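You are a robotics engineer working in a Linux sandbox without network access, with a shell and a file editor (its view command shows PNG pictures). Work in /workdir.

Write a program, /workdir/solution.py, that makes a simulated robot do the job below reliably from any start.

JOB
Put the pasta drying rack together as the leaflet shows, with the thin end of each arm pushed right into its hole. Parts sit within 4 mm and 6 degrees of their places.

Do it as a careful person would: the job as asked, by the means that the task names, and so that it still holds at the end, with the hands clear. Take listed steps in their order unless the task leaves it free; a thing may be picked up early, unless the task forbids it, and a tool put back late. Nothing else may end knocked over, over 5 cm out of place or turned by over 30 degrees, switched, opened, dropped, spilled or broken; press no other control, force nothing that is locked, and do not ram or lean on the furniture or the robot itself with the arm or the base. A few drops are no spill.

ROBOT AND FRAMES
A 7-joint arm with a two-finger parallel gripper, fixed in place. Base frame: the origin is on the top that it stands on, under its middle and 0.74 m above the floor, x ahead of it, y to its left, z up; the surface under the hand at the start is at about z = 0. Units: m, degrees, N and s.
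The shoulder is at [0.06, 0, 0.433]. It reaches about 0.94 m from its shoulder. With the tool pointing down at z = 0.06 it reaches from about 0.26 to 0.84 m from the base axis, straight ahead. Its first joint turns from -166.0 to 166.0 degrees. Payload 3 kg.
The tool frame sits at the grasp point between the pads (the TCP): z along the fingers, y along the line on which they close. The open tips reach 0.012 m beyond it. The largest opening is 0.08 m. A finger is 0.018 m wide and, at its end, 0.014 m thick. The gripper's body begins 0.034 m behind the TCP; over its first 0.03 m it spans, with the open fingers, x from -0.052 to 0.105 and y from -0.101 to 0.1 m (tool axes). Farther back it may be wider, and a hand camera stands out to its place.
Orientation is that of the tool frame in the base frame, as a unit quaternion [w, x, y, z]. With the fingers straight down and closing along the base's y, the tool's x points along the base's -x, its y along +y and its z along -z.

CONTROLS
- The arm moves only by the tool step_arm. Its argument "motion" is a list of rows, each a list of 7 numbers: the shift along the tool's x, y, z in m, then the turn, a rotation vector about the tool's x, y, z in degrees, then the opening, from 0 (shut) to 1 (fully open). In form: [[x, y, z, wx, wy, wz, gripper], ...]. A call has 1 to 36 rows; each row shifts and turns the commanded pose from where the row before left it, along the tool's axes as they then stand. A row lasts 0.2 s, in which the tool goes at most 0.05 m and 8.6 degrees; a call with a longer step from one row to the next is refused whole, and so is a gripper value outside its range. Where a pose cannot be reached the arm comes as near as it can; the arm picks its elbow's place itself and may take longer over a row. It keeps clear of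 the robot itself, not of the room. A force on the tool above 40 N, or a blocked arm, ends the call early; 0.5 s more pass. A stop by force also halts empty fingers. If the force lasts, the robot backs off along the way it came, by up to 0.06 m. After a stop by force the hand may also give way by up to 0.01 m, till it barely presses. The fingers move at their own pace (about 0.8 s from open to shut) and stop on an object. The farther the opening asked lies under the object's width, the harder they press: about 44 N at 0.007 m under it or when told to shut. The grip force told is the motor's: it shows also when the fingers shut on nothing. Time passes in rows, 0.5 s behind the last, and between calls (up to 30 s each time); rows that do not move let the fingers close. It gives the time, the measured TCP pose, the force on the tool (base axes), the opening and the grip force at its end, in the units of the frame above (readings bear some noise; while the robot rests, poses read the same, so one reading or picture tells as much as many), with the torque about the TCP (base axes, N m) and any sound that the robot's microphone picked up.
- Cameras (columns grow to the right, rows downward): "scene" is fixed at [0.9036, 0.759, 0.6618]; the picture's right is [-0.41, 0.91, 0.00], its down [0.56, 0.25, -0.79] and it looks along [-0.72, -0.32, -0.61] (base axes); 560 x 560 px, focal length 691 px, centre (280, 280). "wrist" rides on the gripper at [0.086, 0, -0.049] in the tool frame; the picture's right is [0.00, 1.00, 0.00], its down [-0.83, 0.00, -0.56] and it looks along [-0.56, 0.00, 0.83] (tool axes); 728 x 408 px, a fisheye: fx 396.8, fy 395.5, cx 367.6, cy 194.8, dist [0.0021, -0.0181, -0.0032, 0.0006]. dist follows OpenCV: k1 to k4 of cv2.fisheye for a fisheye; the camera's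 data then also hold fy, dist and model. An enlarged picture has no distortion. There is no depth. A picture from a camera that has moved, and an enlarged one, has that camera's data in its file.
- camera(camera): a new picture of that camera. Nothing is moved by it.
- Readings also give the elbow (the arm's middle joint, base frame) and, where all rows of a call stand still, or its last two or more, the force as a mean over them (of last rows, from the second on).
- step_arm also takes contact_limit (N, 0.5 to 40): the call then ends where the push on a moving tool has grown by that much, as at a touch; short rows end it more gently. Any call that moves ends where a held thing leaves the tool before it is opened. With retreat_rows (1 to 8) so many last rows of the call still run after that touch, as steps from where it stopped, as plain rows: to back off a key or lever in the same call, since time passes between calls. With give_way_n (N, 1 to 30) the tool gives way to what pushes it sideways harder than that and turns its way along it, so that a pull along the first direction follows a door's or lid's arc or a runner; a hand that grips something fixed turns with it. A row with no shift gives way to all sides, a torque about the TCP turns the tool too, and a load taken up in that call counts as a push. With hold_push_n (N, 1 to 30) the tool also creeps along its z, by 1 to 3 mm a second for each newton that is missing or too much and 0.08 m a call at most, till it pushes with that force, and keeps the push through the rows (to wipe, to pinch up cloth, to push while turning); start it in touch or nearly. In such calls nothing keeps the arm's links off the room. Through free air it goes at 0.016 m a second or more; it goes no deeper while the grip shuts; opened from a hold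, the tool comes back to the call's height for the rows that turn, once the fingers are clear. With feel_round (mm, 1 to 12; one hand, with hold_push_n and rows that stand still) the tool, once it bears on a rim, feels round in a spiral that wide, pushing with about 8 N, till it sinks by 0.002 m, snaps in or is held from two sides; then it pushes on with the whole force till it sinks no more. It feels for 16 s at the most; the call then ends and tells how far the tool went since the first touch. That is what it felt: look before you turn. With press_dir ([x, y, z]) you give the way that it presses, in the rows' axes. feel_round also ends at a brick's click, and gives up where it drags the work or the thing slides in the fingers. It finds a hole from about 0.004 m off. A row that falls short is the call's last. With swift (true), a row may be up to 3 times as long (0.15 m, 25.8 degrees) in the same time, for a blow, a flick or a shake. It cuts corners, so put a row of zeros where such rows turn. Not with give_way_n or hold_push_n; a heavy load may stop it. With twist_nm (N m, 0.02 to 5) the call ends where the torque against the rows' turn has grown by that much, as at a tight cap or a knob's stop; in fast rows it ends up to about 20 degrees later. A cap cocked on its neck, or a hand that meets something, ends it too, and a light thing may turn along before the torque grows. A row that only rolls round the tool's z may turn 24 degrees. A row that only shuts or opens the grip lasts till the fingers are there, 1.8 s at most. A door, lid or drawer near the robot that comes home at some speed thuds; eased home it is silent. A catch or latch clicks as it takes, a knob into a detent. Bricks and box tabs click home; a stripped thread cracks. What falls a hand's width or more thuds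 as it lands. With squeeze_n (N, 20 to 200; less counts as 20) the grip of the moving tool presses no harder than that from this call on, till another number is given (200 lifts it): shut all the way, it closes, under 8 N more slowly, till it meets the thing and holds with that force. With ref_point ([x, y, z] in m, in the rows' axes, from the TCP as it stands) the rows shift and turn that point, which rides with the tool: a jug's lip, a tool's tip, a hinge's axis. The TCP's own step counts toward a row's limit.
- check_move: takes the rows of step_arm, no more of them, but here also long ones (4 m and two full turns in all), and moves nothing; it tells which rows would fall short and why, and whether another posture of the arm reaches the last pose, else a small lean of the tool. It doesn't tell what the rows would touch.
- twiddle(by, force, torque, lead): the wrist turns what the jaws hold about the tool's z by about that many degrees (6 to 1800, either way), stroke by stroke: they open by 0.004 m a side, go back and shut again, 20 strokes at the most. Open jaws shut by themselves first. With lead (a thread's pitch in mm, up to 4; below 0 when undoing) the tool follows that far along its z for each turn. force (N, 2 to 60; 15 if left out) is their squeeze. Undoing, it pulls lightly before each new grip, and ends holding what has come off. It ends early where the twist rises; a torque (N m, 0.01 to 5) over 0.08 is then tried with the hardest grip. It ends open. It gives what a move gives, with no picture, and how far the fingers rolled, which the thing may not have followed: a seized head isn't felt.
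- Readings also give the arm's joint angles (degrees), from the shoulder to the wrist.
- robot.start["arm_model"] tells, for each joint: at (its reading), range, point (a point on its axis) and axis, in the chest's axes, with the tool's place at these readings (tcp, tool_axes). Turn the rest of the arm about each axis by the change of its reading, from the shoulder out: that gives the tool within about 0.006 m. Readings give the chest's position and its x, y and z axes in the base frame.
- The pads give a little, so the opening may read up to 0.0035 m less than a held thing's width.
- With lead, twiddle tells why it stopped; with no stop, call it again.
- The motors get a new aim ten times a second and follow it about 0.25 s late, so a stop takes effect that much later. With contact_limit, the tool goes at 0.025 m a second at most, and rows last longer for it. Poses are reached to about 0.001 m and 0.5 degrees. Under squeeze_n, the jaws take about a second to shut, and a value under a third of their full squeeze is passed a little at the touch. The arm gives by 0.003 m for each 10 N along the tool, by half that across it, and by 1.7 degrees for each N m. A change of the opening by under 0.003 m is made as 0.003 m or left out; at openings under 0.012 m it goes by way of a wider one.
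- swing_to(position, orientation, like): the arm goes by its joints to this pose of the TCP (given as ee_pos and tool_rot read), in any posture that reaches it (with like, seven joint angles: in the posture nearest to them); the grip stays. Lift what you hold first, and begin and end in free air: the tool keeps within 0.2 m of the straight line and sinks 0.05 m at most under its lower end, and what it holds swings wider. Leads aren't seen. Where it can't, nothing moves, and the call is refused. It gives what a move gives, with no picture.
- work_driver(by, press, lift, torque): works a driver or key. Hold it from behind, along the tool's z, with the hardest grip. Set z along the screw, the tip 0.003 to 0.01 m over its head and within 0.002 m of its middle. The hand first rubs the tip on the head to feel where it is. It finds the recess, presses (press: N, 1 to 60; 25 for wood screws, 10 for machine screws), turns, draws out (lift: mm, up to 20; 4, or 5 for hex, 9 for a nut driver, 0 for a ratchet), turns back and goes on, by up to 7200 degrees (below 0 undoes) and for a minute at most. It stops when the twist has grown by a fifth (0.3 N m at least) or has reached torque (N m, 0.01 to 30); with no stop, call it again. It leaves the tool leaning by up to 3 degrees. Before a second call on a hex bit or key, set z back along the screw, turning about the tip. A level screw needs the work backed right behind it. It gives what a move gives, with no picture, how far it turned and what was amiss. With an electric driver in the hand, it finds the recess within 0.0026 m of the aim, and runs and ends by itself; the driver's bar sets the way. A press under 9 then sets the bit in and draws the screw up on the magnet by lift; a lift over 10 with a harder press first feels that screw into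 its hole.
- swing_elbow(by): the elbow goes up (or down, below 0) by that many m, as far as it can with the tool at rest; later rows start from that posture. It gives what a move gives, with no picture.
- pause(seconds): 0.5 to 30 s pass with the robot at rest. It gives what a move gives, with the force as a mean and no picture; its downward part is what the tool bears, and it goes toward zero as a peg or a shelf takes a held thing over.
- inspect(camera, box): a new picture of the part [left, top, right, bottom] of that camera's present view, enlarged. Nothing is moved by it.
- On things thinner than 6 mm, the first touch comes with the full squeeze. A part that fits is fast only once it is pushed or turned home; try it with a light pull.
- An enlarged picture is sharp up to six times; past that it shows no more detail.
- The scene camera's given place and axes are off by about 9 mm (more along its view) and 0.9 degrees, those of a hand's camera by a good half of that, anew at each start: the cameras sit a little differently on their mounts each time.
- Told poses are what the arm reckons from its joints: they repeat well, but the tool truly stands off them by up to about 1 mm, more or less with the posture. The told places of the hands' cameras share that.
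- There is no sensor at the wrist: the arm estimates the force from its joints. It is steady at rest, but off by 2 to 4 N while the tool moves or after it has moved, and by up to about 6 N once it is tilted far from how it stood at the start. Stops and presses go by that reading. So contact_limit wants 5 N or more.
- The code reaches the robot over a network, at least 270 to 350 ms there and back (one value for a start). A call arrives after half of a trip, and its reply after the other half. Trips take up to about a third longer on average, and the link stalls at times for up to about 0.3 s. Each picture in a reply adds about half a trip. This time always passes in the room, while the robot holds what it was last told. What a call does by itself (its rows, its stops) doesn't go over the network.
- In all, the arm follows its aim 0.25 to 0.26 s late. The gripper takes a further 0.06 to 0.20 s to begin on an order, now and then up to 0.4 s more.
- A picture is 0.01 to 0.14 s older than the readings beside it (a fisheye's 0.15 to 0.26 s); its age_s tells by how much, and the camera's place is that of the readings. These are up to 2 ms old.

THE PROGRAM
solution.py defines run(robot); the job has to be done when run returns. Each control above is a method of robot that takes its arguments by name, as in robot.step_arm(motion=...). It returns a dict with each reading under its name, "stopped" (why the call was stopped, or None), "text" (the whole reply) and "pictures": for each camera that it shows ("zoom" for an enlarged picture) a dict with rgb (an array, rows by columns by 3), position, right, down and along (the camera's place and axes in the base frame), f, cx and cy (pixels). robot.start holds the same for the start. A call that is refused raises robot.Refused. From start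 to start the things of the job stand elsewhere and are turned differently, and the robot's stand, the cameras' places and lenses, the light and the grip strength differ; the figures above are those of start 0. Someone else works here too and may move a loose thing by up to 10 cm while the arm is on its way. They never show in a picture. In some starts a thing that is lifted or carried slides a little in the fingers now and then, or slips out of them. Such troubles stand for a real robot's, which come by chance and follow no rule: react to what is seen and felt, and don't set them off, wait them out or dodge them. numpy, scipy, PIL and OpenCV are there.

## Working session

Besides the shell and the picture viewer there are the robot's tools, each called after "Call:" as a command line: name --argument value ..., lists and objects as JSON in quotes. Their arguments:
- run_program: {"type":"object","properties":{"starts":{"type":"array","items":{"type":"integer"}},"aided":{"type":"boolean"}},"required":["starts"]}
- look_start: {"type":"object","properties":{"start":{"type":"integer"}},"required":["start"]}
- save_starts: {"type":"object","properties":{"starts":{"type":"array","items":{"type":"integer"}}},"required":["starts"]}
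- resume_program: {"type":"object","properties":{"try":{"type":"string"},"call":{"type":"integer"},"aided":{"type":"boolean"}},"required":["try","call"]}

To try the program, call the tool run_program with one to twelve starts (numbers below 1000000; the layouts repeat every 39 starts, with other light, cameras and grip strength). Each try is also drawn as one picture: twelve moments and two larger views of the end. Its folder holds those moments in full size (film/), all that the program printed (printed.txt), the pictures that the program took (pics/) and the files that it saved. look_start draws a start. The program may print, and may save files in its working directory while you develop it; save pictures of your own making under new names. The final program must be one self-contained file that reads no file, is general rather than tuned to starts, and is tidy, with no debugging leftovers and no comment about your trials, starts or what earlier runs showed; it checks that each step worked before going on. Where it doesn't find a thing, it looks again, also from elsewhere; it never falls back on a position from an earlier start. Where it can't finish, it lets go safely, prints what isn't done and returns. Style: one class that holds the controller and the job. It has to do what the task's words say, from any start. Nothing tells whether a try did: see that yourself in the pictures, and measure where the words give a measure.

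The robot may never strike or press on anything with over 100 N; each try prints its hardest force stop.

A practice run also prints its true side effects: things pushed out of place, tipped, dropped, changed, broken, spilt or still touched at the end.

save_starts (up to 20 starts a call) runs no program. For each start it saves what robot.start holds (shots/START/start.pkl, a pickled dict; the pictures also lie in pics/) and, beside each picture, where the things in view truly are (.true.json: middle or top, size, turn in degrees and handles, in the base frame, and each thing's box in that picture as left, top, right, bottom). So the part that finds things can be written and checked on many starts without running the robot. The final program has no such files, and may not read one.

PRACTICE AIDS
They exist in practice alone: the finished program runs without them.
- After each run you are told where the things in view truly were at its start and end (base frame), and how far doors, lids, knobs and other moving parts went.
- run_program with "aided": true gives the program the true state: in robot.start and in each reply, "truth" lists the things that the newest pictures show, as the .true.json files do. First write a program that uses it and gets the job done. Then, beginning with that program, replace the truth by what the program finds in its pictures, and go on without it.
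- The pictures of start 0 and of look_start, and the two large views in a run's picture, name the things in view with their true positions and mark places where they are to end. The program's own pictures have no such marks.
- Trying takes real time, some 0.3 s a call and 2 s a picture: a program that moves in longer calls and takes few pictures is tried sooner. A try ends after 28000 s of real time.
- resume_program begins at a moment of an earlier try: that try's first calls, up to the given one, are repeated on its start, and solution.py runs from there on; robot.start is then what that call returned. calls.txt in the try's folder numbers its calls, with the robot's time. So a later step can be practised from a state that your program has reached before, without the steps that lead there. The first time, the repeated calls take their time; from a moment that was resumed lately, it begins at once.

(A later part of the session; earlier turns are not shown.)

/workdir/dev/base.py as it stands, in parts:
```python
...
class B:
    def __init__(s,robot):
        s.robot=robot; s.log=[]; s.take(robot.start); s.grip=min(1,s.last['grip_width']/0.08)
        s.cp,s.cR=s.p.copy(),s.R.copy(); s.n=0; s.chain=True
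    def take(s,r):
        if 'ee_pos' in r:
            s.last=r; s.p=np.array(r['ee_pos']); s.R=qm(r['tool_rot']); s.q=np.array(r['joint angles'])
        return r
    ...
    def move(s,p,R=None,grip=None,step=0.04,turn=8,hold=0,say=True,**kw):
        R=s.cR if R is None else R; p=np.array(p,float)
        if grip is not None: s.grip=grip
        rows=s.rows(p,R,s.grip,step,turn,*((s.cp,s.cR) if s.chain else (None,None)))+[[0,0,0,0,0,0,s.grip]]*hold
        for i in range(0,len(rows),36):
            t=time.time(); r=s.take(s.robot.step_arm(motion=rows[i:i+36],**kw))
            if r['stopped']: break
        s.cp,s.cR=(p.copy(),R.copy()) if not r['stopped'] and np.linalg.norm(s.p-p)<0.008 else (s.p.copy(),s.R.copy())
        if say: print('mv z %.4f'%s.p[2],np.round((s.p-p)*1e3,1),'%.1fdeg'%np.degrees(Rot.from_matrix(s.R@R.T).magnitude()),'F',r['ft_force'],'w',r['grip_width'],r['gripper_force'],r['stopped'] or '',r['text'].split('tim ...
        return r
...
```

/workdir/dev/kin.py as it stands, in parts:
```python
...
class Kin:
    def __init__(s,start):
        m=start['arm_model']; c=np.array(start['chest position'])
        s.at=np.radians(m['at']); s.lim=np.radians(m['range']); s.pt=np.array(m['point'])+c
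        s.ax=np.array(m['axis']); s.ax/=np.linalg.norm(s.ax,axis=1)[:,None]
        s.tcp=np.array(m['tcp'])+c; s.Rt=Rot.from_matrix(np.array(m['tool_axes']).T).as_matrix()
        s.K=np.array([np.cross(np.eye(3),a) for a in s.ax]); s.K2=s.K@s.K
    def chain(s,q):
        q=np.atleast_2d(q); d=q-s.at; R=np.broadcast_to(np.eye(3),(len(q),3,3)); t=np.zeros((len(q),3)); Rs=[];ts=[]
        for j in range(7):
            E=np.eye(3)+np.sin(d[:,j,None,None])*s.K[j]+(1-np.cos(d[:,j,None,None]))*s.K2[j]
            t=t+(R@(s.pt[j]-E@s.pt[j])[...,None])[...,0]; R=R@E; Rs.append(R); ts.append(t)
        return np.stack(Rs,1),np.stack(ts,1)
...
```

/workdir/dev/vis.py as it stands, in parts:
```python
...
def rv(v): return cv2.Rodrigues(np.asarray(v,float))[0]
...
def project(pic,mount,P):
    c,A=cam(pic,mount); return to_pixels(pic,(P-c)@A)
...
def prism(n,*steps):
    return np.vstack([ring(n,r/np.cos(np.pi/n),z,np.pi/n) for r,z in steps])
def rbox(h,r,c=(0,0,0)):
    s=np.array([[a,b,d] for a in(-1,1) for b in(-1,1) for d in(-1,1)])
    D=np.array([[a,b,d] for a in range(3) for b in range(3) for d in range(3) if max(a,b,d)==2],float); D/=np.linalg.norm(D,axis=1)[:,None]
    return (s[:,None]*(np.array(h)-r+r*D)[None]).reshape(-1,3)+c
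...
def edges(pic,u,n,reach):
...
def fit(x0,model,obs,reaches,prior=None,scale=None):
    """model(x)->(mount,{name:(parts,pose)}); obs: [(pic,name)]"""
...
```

View /workdir/out/a.png

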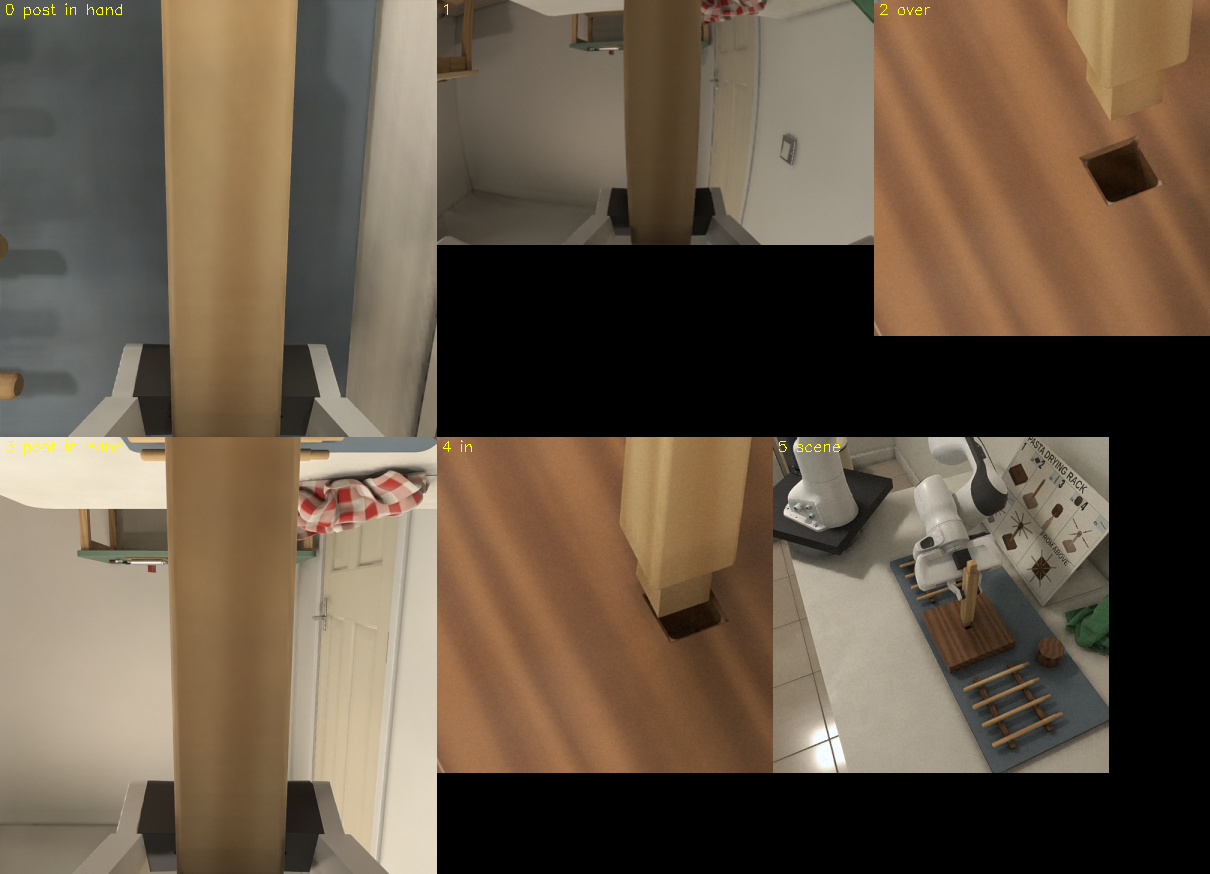

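```bash
cd /workdir; cat >> dev/vis.py <<'E'
MOUNT9=np.r_[np.array([-2.303,-1.572,-9.524])/1e3,np.radians([0.161,0.063,-0.099])]
POST=[rbox([0.013,0.013,0.09],0.002),prism(4,(0.0065,-0.114),(0.008,-0.1125),(0.008,0.1125),(0.0065,0.114))]
FOOT=[rbox([0.088,0.088,0.017],0.003)]
HEAD=[prism(8,(0.0273,0),(0.0288,0.0015),(0.0288,0.0455),(0.0273,0.047))]
ARM=[prism(24,(0.004,-0.1695),(0.005,-0.1685),(0.005,-0.0172)),prism(24,(0.004,-0.0172),(0.004,-0.0012),(0.0028,0))]
E
cat > tools/ih.py <<'E'
import sys; sys.path.insert(0,'dev')
from vis import *; import pickle
np.set_printoptions(precision=2,suppress=True,linewidth=150)
L=pickle.load(open('runs/008_start9/log.pkl','rb'))
R0=rv([0,np.radians(68),0]); p0=R0[:,2]*0.016+rv([0,np.radians(-22),0])@[0,0,0.002]
for k in (0,3):
    pic=L[k]
    def model(x): return MOUNT9,dict(post=(POST,(pic['tp']+pic['tR']@(p0+R0@np.r_[x[:2],0]),pic['tR']@R0@rv(x[2:]))))
    x,M,R=fit(np.zeros(5),model,[(pic,'post')],[0.003,0.001,0.0005,0.0002],prior=lambda x:x*[30,30,3,3,100])
    print(x[:2]*1e3,np.degrees(x[2:]),len(R[0]),np.median(np.abs(R[0])))
E
python3 tools/ih.py
```

```text
[-0.65 -0.7 ] [-0.19 -0.37 -0.  ] 217 0.04967705541858195
[-1.51 -0.57] [ 0.07 -0.49  0.  ] 218 0.1759227358235313
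```

```bash
cd /workdir; cat > tools/env.py <<'E'
import sys; sys.path.insert(0,'dev')
from vis import *; from kin import *; import pickle, json
def hd(deg): return np.array([np.cos(np.radians(deg)),np.sin(np.radians(deg)),0])
def row(link,a,b,r,n): return [(link,*(np.array(a)+(np.array(b)-np.array(a))*t),r) for t in np.linspace(0,1,n)]
# relative to the shoulder, arm straight up
S=row(1,(0,0,0),(0,0,0.19),0.07,4)+row(1,(0,.07,0),(0,-.07,0),.06,2)+row(2,(0,0,.2),(.08,-.06,.316),.06,3)+row(3,(.0825,-.055,.316),(.0825,.055,.316),.058,3)+row(3,(.05,.03,.36),(0,0,.43),.06,2)
S+=row(4,(0,0,.47),(0,.03,.52),.058,2)+row(4,(0,.075,.56),(0,.095,.65),.035,4)+row(4,(0,.08,.7),(0,.02,.7),.052,3)+row(5,(0,-.005,.7),(.088,0,.7),.052,3)+row(5,(.088,0,.735),(.088,0,.67),.048,3)+row(6,(.088,0,.645),(.088,0,.63),.046,2)
S=np.array(S)
ims=[]
for s in (5,26):
    st=pickle.load(open(f'shots/{s}/start.pkl','rb')); K=Kin(st); pic=st['pictures']['scene']; Z=np.zeros(6); sc=1.3
    im=cv2.resize(pic['rgb'][:,:,::-1],None,fx=sc,fy=sc,interpolation=cv2.INTER_CUBIC)
    def line(a,b,col=(0,255,0)):
        u=project(pic,Z,np.array([a,b],float))*sc; cv2.line(im,tuple(u[0].astype(int).tolist()),tuple(u[1].astype(int).tolist()),col,1)
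    R0,t0=K.chain(np.radians([0,0,0,0,0,180,0.])); R,t=K.chain(np.radians(st['joint angles']))
    for l,x,y,z,r in S:
        l=int(l); P=R[0,l]@R0[0,l].T@(np.array([x+.06,y,z+.433])-t0[0,l])+t[0,l]
        u=project(pic,Z,P[None])[0]*sc; cv2.circle(im,tuple(u.astype(int).tolist()),int(r*pic['f']*sc/((P-pic['position'])@pic['along'])),(255,255,0),1)
    T=json.load(open(f'shots/{s}/pics/000_scene.true.json'))['things']
    l=[x for x in T if 'leaflet' in x['name']][0]; c=np.array(l['centre'])*[1,1,0]; ex=hd(l['yaw']); ey=hd(l['yaw']+90)
    C=[c+ex*a*.21+ey*y+[0,0,z] for a,y,z in((-1,-.0965,0),(1,-.0965,0),(1,.055,.265),(-1,.055,.265))]
    for i in range(4): line(C[i],C[i-1])
    b=[x for x in T if 'board' in x['name']][0]; c=np.array(b['centre'])*[1,1,0]; ex=hd(b['yaw']); ey=hd(b['yaw']+90)
    for y in(-.5,-.4,.4,.5): line(c-ex*.8+ey*y,c+ex*.6+ey*y,(0,0,255))
    ims.append(im)
cv2.imwrite('out/a.png',np.hstack(ims))
def back(s,u,v,z):
    pic=pickle.load(open(f'shots/{s}/start.pkl','rb'))['pictures']['scene']
    d=pic['along']+pic['right']*(u-pic['cx'])/pic['f']+pic['down']*(v-pic['cy'])/pic['f']; return np.round(pic['position']+d*(z-pic['position'][2])/d[2],3)
k=560/480
print('col',back(0,208,106,.1),back(5,(640-480)*k,(637-480)*k,.1),back(26,(984-960)*k,206*k,.1),back(27,(1571-1440)*k,112*k,.1))
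print('plate',[back(5,(u-480)*k,(v-480)*k,.1) for u,v in((543,651),(583,706),(695,672),(650,622))])
print('plate',[back(26,(u-960)*k,v*k,.1) for u,v in((1044,262),(1138,199),(1090,165),(961,200))])
E
python3 tools/env.py
```

```text
col [-0.209  0.11   0.1  ] [-0.149  0.208  0.1  ] [-0.169  0.122  0.1  ] [-0.147  0.161  0.1  ]
plate [array([-0.214, -0.091,  0.1  ]), array([ 0.156, -0.104,  0.1  ]), array([0.146, 0.245, 0.1  ]), array([-0.236,  0.286,  0.1  ])]
plate [array([-0.178, -0.156,  0.1  ]), array([ 0.143, -0.17 ,  0.1  ]), array([0.14 , 0.033, 0.1  ]), array([-0.2  ,  0.188,  0.1  ])]
```

View /workdir/out/a.png

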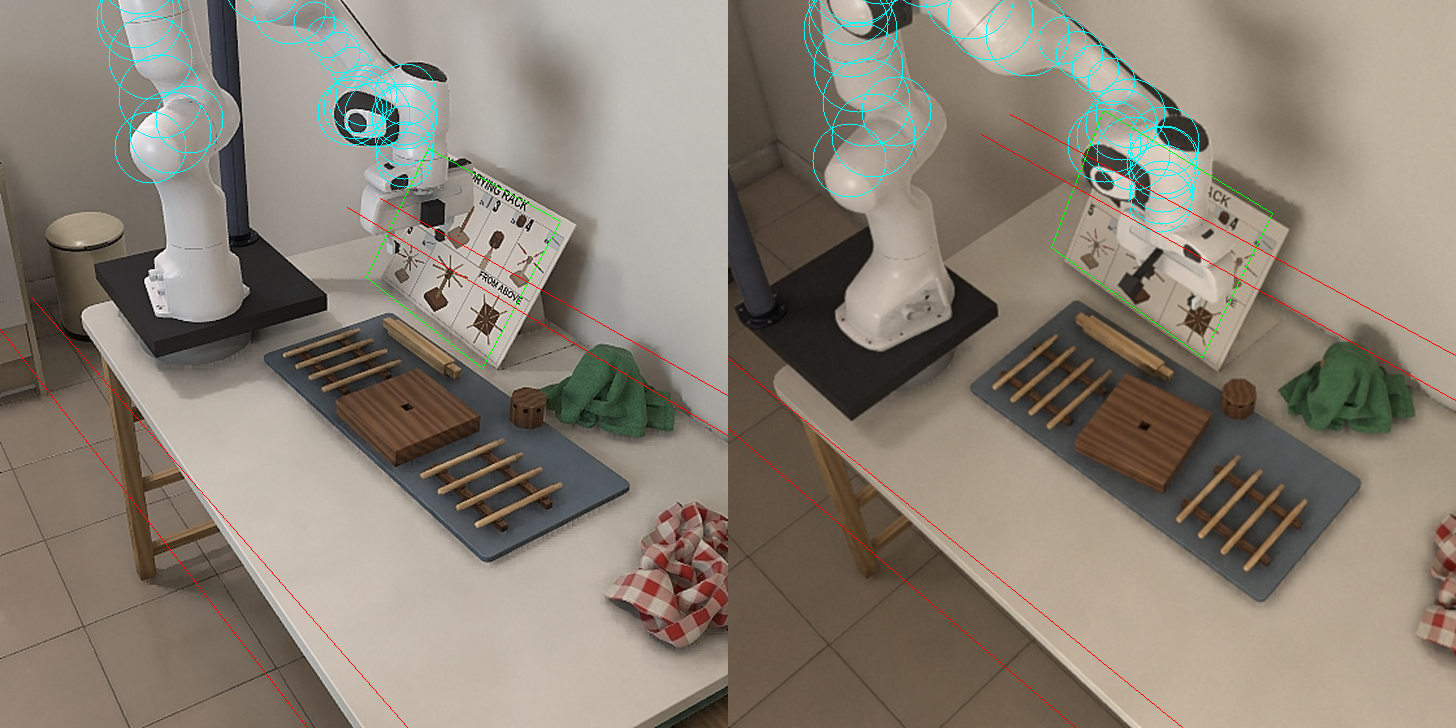

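```bash
cd /workdir; mkdir -p src; cat > src/a_head.py <<'E'
"""Puts the pasta drying rack together in the leaflet's order.

The post goes into the foot, the head onto the post, then come the four arms
that run square to the foot's sides and last the four diagonal ones.

Poses are 4 x 4 matrices in the base frame unless they are named otherwise.
Lengths are in m, joint angles in radians and all other angles in degrees.
"""
import itertools

import cv2
import numpy as np
from scipy.optimize import least_squares
from scipy.sparse.csgraph import dijkstra
from scipy.spatial.transform import Rotation

X, Y, Z = np.eye(3)


def unit(v):
    return v / (np.linalg.norm(v, axis=-1, keepdims=True) + 1e-12)


def pose(rotation=np.eye(3), place=(0, 0, 0)):
    result = np.eye(4)
    result[:3, :3], result[:3, 3] = rotation, place
    return result


def shift(*place):
    return pose(place=np.hstack(place))


def turn(axis, degrees):
    return pose(cv2.Rodrigues(np.radians(degrees) * np.asarray(axis, float))[0])


def nudge(six):
    """The pose for a shift and a rotation vector in radians."""
    return pose(cv2.Rodrigues(np.asarray(six[3:], float))[0], six[:3])


def axes(place, x, z):
    """The pose at a place with that z axis, and its x axis as near to x as can be."""
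    z = unit(z)
    y = unit(np.cross(z, x))
    return pose(np.column_stack([np.cross(y, z), y, z]), place)


def apply(frame, points):
    return np.asarray(points) @ frame[:3, :3].T + frame[:3, 3]


def heading(v):
    return np.degrees(np.arctan2(v[1], v[0]))


def gap(a, b):
    """Distance and angle between two poses."""
    angle = Rotation.from_matrix(a[:3, :3].T @ b[:3, :3]).magnitude()
    return np.linalg.norm(a[:3, 3] - b[:3, 3]), np.degrees(angle)


def between(a, b, step, degrees):
    """Evenly spaced poses on the straight way from a to b, without a."""
    distance, angle = gap(a, b)
    count = int(max(1, np.ceil(distance / step - 1e-6), np.ceil(angle / degrees - 1e-6)))
    spin = Rotation.from_matrix(a[:3, :3].T @ b[:3, :3]).as_rotvec()
    return [pose(a[:3, :3] @ cv2.Rodrigues(spin * t)[0], a[:3, 3] + t * (b[:3, 3] - a[:3, 3]))
            for t in np.arange(1, count + 1) / count]


def prism(sides, *levels):
    """Corners of a convex body round z, from (distance of its faces, height) pairs."""
    a = 2 * np.pi * (np.arange(sides) + 0.5) / sides
    ring = np.column_stack([np.cos(a), np.sin(a), 0 * a]) / np.cos(np.pi / sides)
    return np.vstack([radius * ring + height * Z for radius, height in levels])


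def block(half, radius, middle=(0, 0, 0)):
    """Corners of a box with rounded edges."""
    signs = np.array(list(itertools.product((-1, 1), repeat=3)))
    ways = unit(np.array([w for w in itertools.product(range(3), repeat=3) if max(w) == 2], float))
    return (signs[:, None] * (np.array(half) - radius + radius * ways)).reshape(-1, 3) + middle


def balls(radius, first, last=None, count=1):
    """A row of spheres, as x, y, z, radius."""
    return [(*p, radius) for p in np.linspace(first, first if last is None else last, count)]


# The kit. The foot's and the head's frames lie in their undersides, the post's in
# its middle and an arm's in its thin tip; z runs along the post, and toward that tip.
BOARD_HALF, BOARD_TOP = (0.33, 0.15), 0.012
SLOTS = [side * (0.145 + 0.045 * k) for side in (-1, 1) for k in range(4)]
SLOT_Y, SLOT_Z, RAILS_Y = -0.045, 0.029, (-0.09, 0.0)
FOOT_HALF, FOOT_HEIGHT = 0.088, 0.034
POST_HALF, POST_REACH, TENON_HALF, TENON = 0.013, 0.114, 0.008, 0.024
HEAD_HALF, HEAD_HEIGHT, HOLE_HEIGHT, HOLE_SLOPE = 0.0288, 0.047, 0.037, 7.0
ARM_RADIUS, ARM_LENGTH, PIN_RADIUS, PIN = 0.005, 0.1695, 0.004, 0.0172

# Each part as convex pieces, for finding its outline in a picture.
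SHAPES = {
    'foot': [block((FOOT_HALF, FOOT_HALF, FOOT_HEIGHT / 2), 0.003, Z * FOOT_HEIGHT / 2)],
    'post': [block((POST_HALF, POST_HALF, POST_REACH - TENON), 0.002),
             prism(4, (TENON_HALF - 0.0015, -POST_REACH), (TENON_HALF, 0.0015 - POST_REACH),
                   (TENON_HALF, POST_REACH - 0.0015), (TENON_HALF - 0.0015, POST_REACH))],
    'head': [prism(8, (HEAD_HALF - 0.0015, 0), (HEAD_HALF, 0.0015),
                   (HEAD_HALF, HEAD_HEIGHT - 0.0015), (HEAD_HALF - 0.0015, HEAD_HEIGHT))],
    'arm': [prism(24, (ARM_RADIUS - 0.001, -ARM_LENGTH), (ARM_RADIUS, 0.001 - ARM_LENGTH),
                  (ARM_RADIUS, -PIN)),
            prism(24, (PIN_RADIUS, -PIN), (PIN_RADIUS, -0.0012), (PIN_RADIUS - 0.0012, 0))],
}

# Each part as boxes (frame, half sizes, padding) where it is in the way, and as spheres when held.
BOXES = {
    'foot': [(shift(Z * FOOT_HEIGHT / 2), (FOOT_HALF, FOOT_HALF, FOOT_HEIGHT / 2), 0)],
    'post': [(np.eye(4), (POST_HALF, POST_HALF, POST_REACH), 0)],
    'head': [(shift(Z * HEAD_HEIGHT / 2) @ turn(Z, 45 * k), (HEAD_HALF, 0.012, HEAD_HEIGHT / 2), 0)
             for k in range(4)],
    'arm': [(shift(-Z * ARM_LENGTH / 2), (0, 0, ARM_LENGTH / 2 - 0.003), ARM_RADIUS)],
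}
LOADS = {
    'post': balls(0.018, -0.1 * Z, 0.1 * Z, 11),
    'head': balls(0.034, 0.021 * Z, 0.026 * Z, 2),
    'arm': balls(0.006, -0.165 * Z, -0.005 * Z, 21),
}

# The robot as spheres: the links by the joint that carries them, measured from the
# shoulder with the arm straight up, and the hand in the tool frame.
UPRIGHT = np.radians([0, 0, 0, 0, 0, 180, 0])
LINKS = {
    2: balls(0.065, (0, 0, 0.12), (0, 0, 0.22), 3) + balls(0.06, (0.08, 0.055, 0.316)),
    3: balls(0.06, (0.08, -0.055, 0.316), (0.08, 0, 0.316), 2)
    + balls(0.06, (0.05, -0.03, 0.37), (0, 0, 0.43), 2),
    4: balls(0.058, (0, 0, 0.47), (0, 0.03, 0.53), 3) + balls(0.036, (0, 0.075, 0.56), (0, 0.092, 0.65), 4)
    + balls(0.053, (0, 0.08, 0.7), (0, 0.03, 0.7), 3),
    5: balls(0.053, (0, -0.005, 0.7), (0.088, 0, 0.7), 4) + balls(0.048, (0.088, 0, 0.738), (0.088, 0, 0.67), 3),
}
HAND = (balls(0.046, (0, 0, -0.155), (0, 0, -0.135), 2)
        + balls(0.028, (-0.018, -0.066, -0.133), (0.018, -0.066, -0.133), 2)
        + balls(0.014, (0, 0.06, -0.125), (0, 0.1, -0.12), 3)
        + balls(0.027, (0, -0.078, -0.092), (0, 0.078, -0.092), 6)
        + balls(0.025, (0, -0.08, -0.068), (0, 0.08, -0.068), 7)
        + balls(0.013, (-0.007, -0.089, -0.049), (-0.007, 0.089, -0.049), 12)
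        + balls(0.013, (0.007, -0.089, -0.049), (0.007, 0.089, -0.049), 12)
        + balls(0.021, (-0.04, 0, -0.061), (-0.04, 0, -0.076), 2)
        + balls(0.013, (0.04, 0, -0.092), (0.075, 0, -0.078), 3) + balls(0.022, (0.097, 0, -0.067)))
FINGER = ([(x, y, z, 0.0045) for x in (-0.005, 0.005) for y in (0.004, 0.01) for z in (0.0075, 0, -0.007)]
          + balls(0.0105, (0, 0.012, -0.017), (0, 0.016, -0.029), 2))
FULL_OPENING = 0.08


class RackBuilder:
    """Drives the robot through the job."""

    def __init__(self, robot):
        self.robot = robot
        self.random = np.random.default_rng(0)
        self.read(robot.start)
        self.aim = self.tool.copy()
        self.opening = FULL_OPENING
        self.model_arm(robot.start)
        self.board = None
        self.parts = {}
        self.loose_arms = []
        self.filled = set()
        self.held = None
E
cat > src/b_motion.py <<'E'

    # ---- The arm's kinematics ----

    def model_arm(self, start):
        model, chest = start['arm_model'], np.array(start['chest position'])
        self.reference, self.limits = np.radians(model['at']), np.radians(model['range'])
        self.pivots, self.hinges = np.array(model['point']) + chest, unit(np.array(model['axis']))
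        self.twists = np.zeros((7, 4, 4))
        for twist, pivot, hinge in zip(self.twists, self.pivots, self.hinges):
            twist[:3, :3], twist[:3, 3] = np.cross(np.eye(3), hinge), np.cross(pivot, hinge)
        self.flange = axes(np.array(model['tcp']) + chest, *np.array(model['tool_axes'])[[0, 2]])
        upright = self.links(UPRIGHT[None])[0]
        self.link_balls = {
            joint: np.c_[apply(np.linalg.inv(upright[joint]), np.array(row)[:, :3] + self.pivots[1]),
                         np.array(row)[:, 3]]
            for joint, row in LINKS.items()}

    def links(self, postures):
        """How each link is moved from the reference posture."""
        angle = (postures - self.reference)[..., None, None]
        moves = np.eye(4) + np.sin(angle) * self.twists + (1 - np.cos(angle)) * (self.twists @ self.twists)
        for joint in range(1, 7):
            moves[:, joint] = moves[:, joint - 1] @ moves[:, joint]
        return moves

    def forward(self, postures):
        """The tool's poses and Jacobians."""
        moves = self.links(postures)
        tools = moves[:, 6] @ self.flange
        hinges = (moves[..., :3, :3] @ self.hinges[..., None])[..., 0]
        pivots = (moves[..., :3, :3] @ self.pivots[..., None])[..., 0] + moves[..., :3, 3]
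        columns = np.concatenate([np.cross(hinges, tools[:, None, :3, 3] - pivots), hinges], 2)
        return tools, columns.transpose(0, 2, 1)

    def solve(self, targets, postures, rounds, spare):
        """Moves postures to the targets by the least joint motion, as the robot does."""
        low, high = self.limits[:, 0] + spare, self.limits[:, 1] - spare
        for _ in range(rounds):
            tools, jacobian = self.forward(postures)
            spin = Rotation.from_matrix(targets[:, :3, :3] @ tools[:, :3, :3].transpose(0, 2, 1))
            error = np.c_[targets[:, :3, 3] - tools[:, :3, 3], spin.as_rotvec()]
            normal = jacobian @ jacobian.transpose(0, 2, 1) + 1e-4 * np.eye(6)
            step = (jacobian.transpose(0, 2, 1) @ np.linalg.solve(normal, error[..., None]))[..., 0]
            step /= np.maximum(1, np.abs(step).max(1, keepdims=True) / 0.4)
            postures = np.clip(postures + step, low, high)
        return postures, np.linalg.norm(error * [1, 1, 1, 0.1, 0.1, 0.1], axis=1) < 5e-4

    # ---- What is in the way ----

    def obstacles(self, without=()):
        """Boxes, as (frame, half sizes, padding)."""
        boxes = [(shift(0, 0, -0.5), (3, 3, 0.5), 0),
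                 (shift(-0.03, 0.04, 0.05), (0.185, 0.2, 0.05), 0),
                 (shift(-0.165, 0.15, 0.7), (0, 0, 0.7), 0.06)]
        if self.board is not None:
            # Behind the board stand the leaflet, cloths and the wall.
            near = [(np.eye(4), (*BOARD_HALF, BOARD_TOP), 0),
                    (shift(0, 0.168, 0) @ turn(X, 56) @ shift(0, 0.16, -0.1), (0.7, 0.16, 0.1), 0),
                    (shift(0.2, 0.3, 0), (0.14, 0.11, 0.09), 0.02),
                    (shift(0, 0.9, 0), (3, 0.5, 3), 0)]
            near += [(shift(side * 0.2125, y, 0.02), (0.086, 0.006, 0.008), 0)
                     for side in (-1, 1) for y in RAILS_Y]
            boxes += [(self.board @ frame, half, padding) for frame, half, padding in near]
        things = list(self.parts.items()) + [('arm', arm) for arm in self.loose_arms]
        things += [('arm', self.seat(hole)) for hole in self.filled]
        for kind, place in things:
            if kind not in without:
                boxes += [(place @ frame, half, padding) for frame, half, padding in BOXES[kind]]
        return boxes

    def clearance(self, postures, opening=None, loaded=True):
        """The least room round the robot and its load; the upper links count as a little thicker."""
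        finger = np.array(FINGER) + [0, (self.opening if opening is None else opening) / 2, 0, 0]
        hand = np.vstack([np.array(HAND) + [0, 0, 0, 0.003], finger, finger * [1, -1, 1, 1]])
        if self.held and loaded:
            load = np.array(LOADS[self.held[0]])
            hand = np.vstack([hand, np.c_[apply(self.held[1], load[:, :3]), load[:, 3]]])
        rows = {joint: row + [0, 0, 0, 0.01] for joint, row in self.link_balls.items()}
        rows[6] = np.c_[apply(self.flange, hand[:, :3]), hand[:, 3]]
        moves = self.links(postures)
        centres = np.concatenate([moves[:, joint, :3, :3] @ row[:, :3].T + moves[:, joint, :3, 3:]
                                  for joint, row in rows.items()], 2).astype(np.float32)
        radii = np.concatenate([row[:, 3] for row in rows.values()]).astype(np.float32)
        far_end = len(rows[2]) + len(rows[3])
        trunk = centres[:, :, far_end:] - self.pivots[1][:, None]
        trunk[:, 2] = np.maximum(trunk[:, 2] - 0.1, 0)
        room = (np.linalg.norm(trunk, axis=1) - 0.13 - radii[far_end:]).min(1)
        for frame, half, padding in self.obstacles():
            back = np.linalg.inv(frame).astype(np.float32)
            out = np.abs(back[:3, :3] @ centres + back[:3, 3:]) - np.float32(half)[:, None]
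            distance = np.sqrt((np.maximum(out, 0) ** 2).sum(1)) + np.minimum(out.max(1), 0)
            room = np.minimum(room, (distance - radii).min(1) - padding)
        return room

    # ---- Planning ----

    def seeds(self, tool):
        """Postures to start from, with the elbow and the wrist to either side."""
        bearing = heading(tool[:3, 3] - 0.2 * tool[:3, 2])
        roll = (bearing + 180 - heading(np.cross(tool[:3, 1], -Z)) + 225) % 360 - 225
        guesses = [(bearing + side, 20, -side, 115, 0, 50, last) for side in (0, -35, 35, -70, 70)
                   for last in (roll, roll + 360 * (1 if roll < -45 else -1)) if -290 < last < 200]
        return np.vstack([np.clip(np.radians(guesses), *self.limits.T), self.joints])

    def choose(self, strokes, costs, opening=None, least=0.001, loaded=1):
        """Ranks ways to run one of several strokes (equally long lists of tool poses).

        Returns (stroke's number, posture at its first pose) pairs, best first. The load
        is minded on the first `loaded` poses only.
        """
        strokes = np.array(strokes)
        seeds = [self.seeds(stroke[0]) for stroke in strokes]
        which = np.repeat(np.arange(len(strokes)), [len(s) for s in seeds])
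        postures, good = self.solve(strokes[which, 0], np.vstack(seeds), 25, 0.12)
        which, first = which[good], postures[good]
        postures, room, ease = first, np.full(len(first), np.inf), np.full(len(first), np.inf)
        for k in range(strokes.shape[1]):
            if not len(which):
                return []
            postures, good = self.solve(strokes[which, k], postures, 6, 0.07)
            here = self.clearance(postures, opening, k < loaded)
            room = np.minimum(room, here)
            stiffness = np.linalg.svd(self.forward(postures)[1], compute_uv=False)[:, -1]
            spare = np.minimum(postures - self.limits[:, 0], self.limits[:, 1] - postures).min(1)
            ease = np.minimum(ease, np.minimum(stiffness / 0.12, spare / 0.35))
            good &= (here > (max(least, 0.008) if k == 0 else least)) & (ease > 0.2) & (postures[:, 5] < 2.3)
            which, first, postures, room, ease = (a[good] for a in (which, first, postures, room, ease))
        cost = (np.asarray(costs)[which] + 2 * (1 - np.minimum(room / 0.012, 1)) ** 2
                + 3 * (1 - np.minimum(ease, 1)) ** 2 + 0.08 * np.linalg.norm(first - self.joints, axis=1)
                + 0.15 * first[:, 2] ** 2 + 0.05 * first[:, 4] ** 2)
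        return [(which[k], first[k]) for k in np.argsort(cost)]

    def route(self, goal):
        """Postures through which straight joint motions lead to the goal, or None."""
        ends = np.array([self.joints, goal])
        end_room = self.clearance(ends)
        end_places = self.forward(ends)[0][:, :3, 3]

        def is_free(a, b, wanted):
            postures = np.linspace(a, b, 2 + int(np.abs(a - b) @ [36, 36, 30, 24, 12, 12, 8]))
            away = np.linalg.norm(self.forward(postures)[0][:, None, :3, 3] - end_places, axis=2)
            needed = np.minimum(wanted, (np.minimum(end_room, wanted) - 0.003 + 0.08 * away).min(1))
            return (self.clearance(postures[::6]) > needed[::6]).all() and (self.clearance(postures) > needed).all()

        for wanted, count in ((0.03, 200), (0.015, 400), (0.006, 600)):
            if is_free(*ends, wanted):
                return [goal]
            share = np.clip(self.random.uniform(-0.5, 1.5, (count, 1)), 0, 1)
            size = self.random.uniform(0.1, 1, (count, 1))
            scatter = self.random.normal([0, -0.35, 0, -0.1, 0, 0, 0], [0.4, 0.3, 0.3, 0.3, 0.3, 0.3, 0.3], (count, 7))
            nodes = np.clip(ends[0] + share * (ends[1] - ends[0]) + size * scatter,
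                            self.limits[:, 0] + 0.1, self.limits[:, 1] - 0.1)
            nodes = np.vstack([ends, nodes[(self.clearance(nodes) > wanted) & (nodes[:, 5] < 2.2)]])
            lengths = np.linalg.norm((nodes[:, None] - nodes) * [1, 1, 0.8, 0.8, 0.4, 0.4, 0.3], axis=2) + 0.25
            lengths = lengths ** 1.3
            checked = set()
            while len(checked) < 2 * count:
                before = dijkstra(lengths, indices=1, return_predecessors=True)[1]
                if before[0] < 0:
                    break
                path = [0]
                while path[-1] != 1:
                    path.append(before[path[-1]])
                for a, b in zip(path, path[1:]):
                    if (a, b) not in checked:
                        checked.add((a, b))
                        if not is_free(nodes[a], nodes[b], wanted):
                            lengths[a, b] = lengths[b, a] = np.inf
                            break
                else:
                    return list(nodes[path[1:]])
        return None

    # ---- Moving ----

    def read(self, reply):
        w, x, y, z = reply['tool_rot']
        self.tool = pose(Rotation.from_quat([x, y, z, w]).as_matrix(), reply['ee_pos'])
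        self.joints = np.radians(reply['joint angles'])
        self.width, self.force = reply['grip_width'], np.array(reply['ft_force'])
        return reply

    def run_rows(self, poses, **options):
        """Commands the tool through the poses. Returns whether it got to the last one."""
        rows, before = [], self.aim
        for target in poses:
            step = np.linalg.inv(before) @ target
            spin = Rotation.from_matrix(step[:3, :3]).as_rotvec(degrees=True)
            rows.append([*step[:3, 3].tolist(), *spin.tolist(), self.opening / FULL_OPENING])
            before = target
        for k in range(0, len(rows), 36):
            reply = self.read(self.robot.step_arm(motion=rows[k:k + 36], **options))
            if reply['stopped']:
                break
        distance, angle = gap(self.tool, before)
        arrived = not reply['stopped'] and distance < 0.008 and angle < 3
        self.aim = before if arrived else self.tool.copy()
        return arrived

    def glide(self, target, step=0.02, **options):
        return self.run_rows(between(self.aim, target, step, 4) + [target], **options)

    def set_opening(self, opening, **options):
        self.opening = opening
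        self.run_rows([self.aim] * 2, **options)

    def swing(self, posture):
        """Goes to a posture by the joints, in pieces that keep the tool near a straight line."""
        places = self.forward(np.linspace(self.joints, posture, 9))[0][:, :3, 3]
        bow = np.linalg.norm(places - np.linspace(places[0], places[-1], 9), axis=1).max()
        if bow > 0.08 or places[:, 2].min() < places[[0, -1], 2].min() - 0.025:
            return self.swing((self.joints + posture) / 2) and self.swing(posture)
        target = self.forward(posture[None])[0][0]
        x, y, z, w = Rotation.from_matrix(target[:3, :3]).as_quat().tolist()
        try:
            reply = self.read(self.robot.swing_to(position=target[:3, 3].tolist(), orientation=[w, x, y, z],
                                                  like=np.degrees(posture).tolist()))
        except self.robot.Refused:
            return False
        arrived = not reply['stopped'] and gap(self.tool, target)[0] < 0.008
        self.aim = target if arrived else self.tool.copy()
        return arrived

    def go(self, strokes, costs, **options):
        """Takes the tool to the start of the best stroke. Returns that stroke's number, or None."""
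        ranked = self.choose(strokes, costs, **options)
        for number, posture in ranked[:2] + ranked[2::max(1, len(ranked) // 4)]:
            path = self.route(posture)
            if path is not None and all(self.swing(step) for step in path):
                return number
        return None

    def seat(self, hole):
        """Where the arm of that hole belongs."""
        face = self.parts['head'] @ turn(Z, 45 * hole) @ shift(HEAD_HALF, 0, HOLE_HEIGHT)
        return face @ turn(Y, -90 - HOLE_SLOPE) @ shift(PIN * Z)
E
cat > tools/off.py <<'E'
# offline helpers: load the solution's pieces, make a builder with true poses
import glob, pickle, json, numpy as np, time, sys
src=''.join(open(f).read() for f in sorted(glob.glob('/workdir/src/*.py')))
exec(compile(src,'sol','exec'),globals())
np.set_printoptions(precision=3,suppress=True,linewidth=160)
class Fake:
    class Refused(Exception): pass
    def __init__(s,n): s.start=pickle.load(open(f'/workdir/shots/{n}/start.pkl','rb'))
def hd(deg): return np.array([np.cos(np.radians(deg)),np.sin(np.radians(deg)),0])
def truth(n):
    T=json.load(open(f'/workdir/shots/{n}/pics/000_scene.true.json'))['things']
    g=lambda k:[t for t in T if t['name']=='rack '+k]
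    arms=g('arm'); C=np.array([a['centre'] for a in arms]); ex=unit(C[7]-C[3]); ey=np.cross(Z,ex)
    board=axes(C.mean(0)*[1,1,0]+0.045*ey,ex,Z)
    f,p,h=g('foot')[0],g('post')[0],g('head')[0]
    parts=dict(foot=axes(np.r_[f['centre'][:2],0.012],hd(f['yaw']),Z),post=axes(np.array(p['centre']),Z,hd(p['yaw']+90)),head=axes(np.r_[h['centre'][:2],0.012],hd(h['yaw']),Z))
    return board,parts,[axes(c+ey*ARM_LENGTH/2,Z,ey) for c in C]
def builder(n):
    b=RackBuilder(Fake(n)); b.board,b.parts,b.loose_arms=truth(n); return b
E
cat > tools/ov.py <<'E'
exec(open('tools/off.py').read())
b=builder(9); L=pickle.load(open('runs/007_start9/log.pkl','rb')); ims=[]
for k in (2,5,7):
    pic=L[k]; im=cv2.resize(pic['rgb'][:,:,::-1],None,fx=1.5,fy=1.5); M=b.links(np.radians(pic['q'])[None])[0]
    rows=dict(b.link_balls); H=np.array(HAND); rows[6]=np.c_[apply(b.flange,H[:,:3]),H[:,3]]
    for j,row in rows.items():
        for P,r in zip(apply(M[j],row[:,:3]),row[:,3]):
            v=P-pic['position']; z=v@pic['along']; u=np.array([v@pic['right']/z*pic['f']+pic['cx']-16,v@pic['down']/z*pic['f']+pic['cy']])*1.5
            cv2.circle(im,tuple(u.astype(int).tolist()),int(r*pic['f']*1.5/z),[(0,0,255),(0,255,0),(255,0,0),(0,255,255),(255,0,255)][j-2],1)
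    ims.append(im[:600,:520])
cv2.imwrite('out/a.png',np.hstack(ims))
E
python3 tools/ov.py
```

```text
(no output)
```

View /workdir/out/a.png

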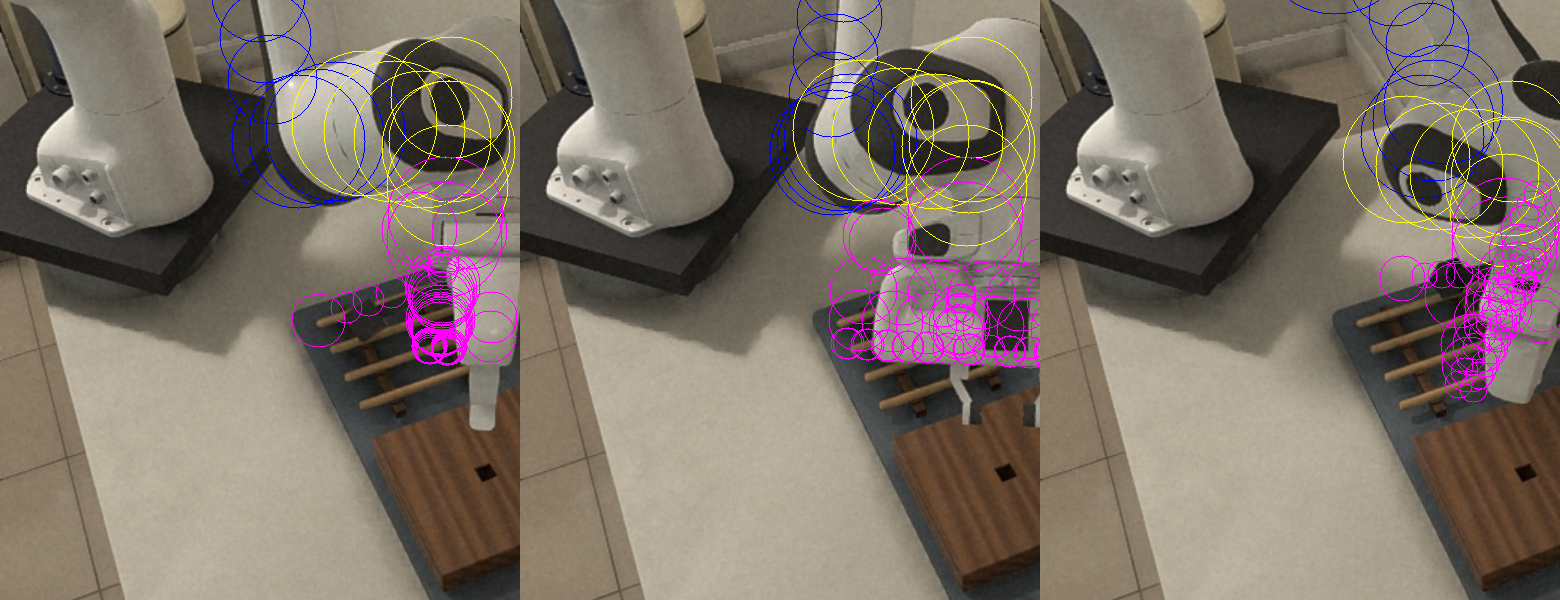

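```bash
cd /workdir; cat > tools/feas.py <<'E'
exec(open('tools/off.py').read())
def grasps(arm):
    d=arm[:3,2]; out=[]
    for L in (0.07,0.085,0.1,):
        for t in (0,15,30):
            for r in (0,-10,10,-20,20):
                base=axes(arm[:3,3]-d*L,d,np.cross(d,np.cross(-Z,d)))
                out.append((base@turn(X,r)@turn(Y,t)@shift(0,0,-0.003-abs(r)*0.00015),L,t,r))
    return out
for n in map(int,sys.argv[1:]):
    b=builder(n); f=b.parts['foot']
    k=np.round(heading((np.linalg.inv(b.board)@f)[:3,0])/90); f=f@turn(Z,-90*k); b.parts['foot']=f
    b.parts['post']=f@shift(0,0,0.034+0.09); b.parts['head']=f@shift(0,0,0.214)
    print(n,'robot in board',np.linalg.inv(b.board)[:2,3],'foot',(np.linalg.inv(b.board)@f)[:2,3],round(heading((np.linalg.inv(b.board)@f)[:3,0])))
    line=[]
    for i,arm in enumerate(b.loose_arms):
        G=grasps(arm); b.filled=set()
        rk=b.choose([[shift(0,0,0.045)@g[0],g[0]] for g in G],[0]*len(G),opening=0.022)
        if not rk: line.append('%d:NONE'%i); continue
        Q=np.array([q for _,q in rk]); Q2=b.solve(np.array([G[j][0] for j,_ in rk]),Q,6,0.05)[0]
        ob=b.obstacles; blocked=np.zeros((len(Q),8),bool)
        for h in range(8):
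            b.obstacles=lambda: [(b.seat(h)@fr,ha,pa) for fr,ha,pa in BOXES['arm']]
            blocked[:,h]=np.minimum(b.clearance(Q,0.022),b.clearance(Q2,0.022))<0.008
        b.obstacles=ob
        sets=set(tuple(np.flatnonzero(x)) for x in blocked); mins=[s for s in sets if not any(set(o)<set(s) for o in sets)]
        line.append('%d:%s'%(i,'|'.join(''.join(map(str,s)) or '-' for s in mins)))
    print('    ','  '.join(line))
E
time python3 tools/feas.py 0 1 3 4 5 9 10 11 13 25 26 28 34 36
```

```text
0 robot in board [-0.531 -0.226] foot [ 0.014 -0.055] 3
     0:5|4  1:-  2:-  3:4  4:01|07  5:01|07  6:01|07  7:067
1 robot in board [-0.522 -0.323] foot [-0.   -0.05] 0
     0:5|4  1:-  2:-  3:-  4:01|07  5:0  6:0  7:07
3 robot in board [-0.604 -0.225] foot [ 0.   -0.05] 0
     0:5|4  1:-  2:-  3:-  4:07  5:07|0123  6:067  7:NONE
4 robot in board [ 0.499 -0.304] foot [ 0.014 -0.048] -15
     0:5  1:5  2:45|56  3:56  4:0  5:-  6:-  7:-
5 robot in board [-0.483 -0.213] foot [ 0.   -0.05] 0
     0:4  1:4  2:4  3:NONE  4:01|07  5:0  6:-  7:-
9 robot in board [-0.552 -0.29 ] foot [-0.001 -0.05 ] 0
     0:5|4  1:5|4  2:-  3:-  4:01|07  5:01|07  6:01|07  7:067
10 robot in board [-0.604 -0.126] foot [-0.007 -0.063] -27
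     0:5|4  1:-  2:-  3:-  4:01|12  5:01|12|067  6:01|123  7:NONE
11 robot in board [ 0.572 -0.251] foot [-0.001 -0.05 ] 0
     0:45|56  1:45|56  2:56  3:456  4:7|0  5:0|7  6:-  7:-
13 robot in board [-0.494 -0.191] foot [-0.001 -0.05 ] 0
     0:4  1:5|4  2:4  3:NONE  4:01|07  5:0  6:0  7:0
25 robot in board [ 0.348 -0.311] foot [-0.    -0.049] 0
     0:5  1:5|4  2:-  3:-  4:0  5:0  6:-  7:-
26 robot in board [-0.508 -0.161] foot [-0.011 -0.026] 9
     0:4  1:4|5  2:4  3:NONE  4:01|7  5:7|0  6:7|0  7:7|0
28 robot in board [ 0.577 -0.272] foot [-0.001 -0.05 ] 0
     0:45|56  1:45|56  2:56  3:NONE  4:7|0  5:-  6:-  7:-
34 robot in board [-0.551 -0.305] foot [-0.034 -0.069] 1
     0:NONE  1:5|4  2:-  3:-  4:01|07  5:0  6:0  7:07
36 robot in board [-0.507 -0.264] foot [ 0.015 -0.044] -14
     0:5|4  1:-  2:-  3:NONE  4:01|07  5:01|07  6:0  7:0
real	0m13.067s
user	0m12.775s
sys	0m0.439s
```

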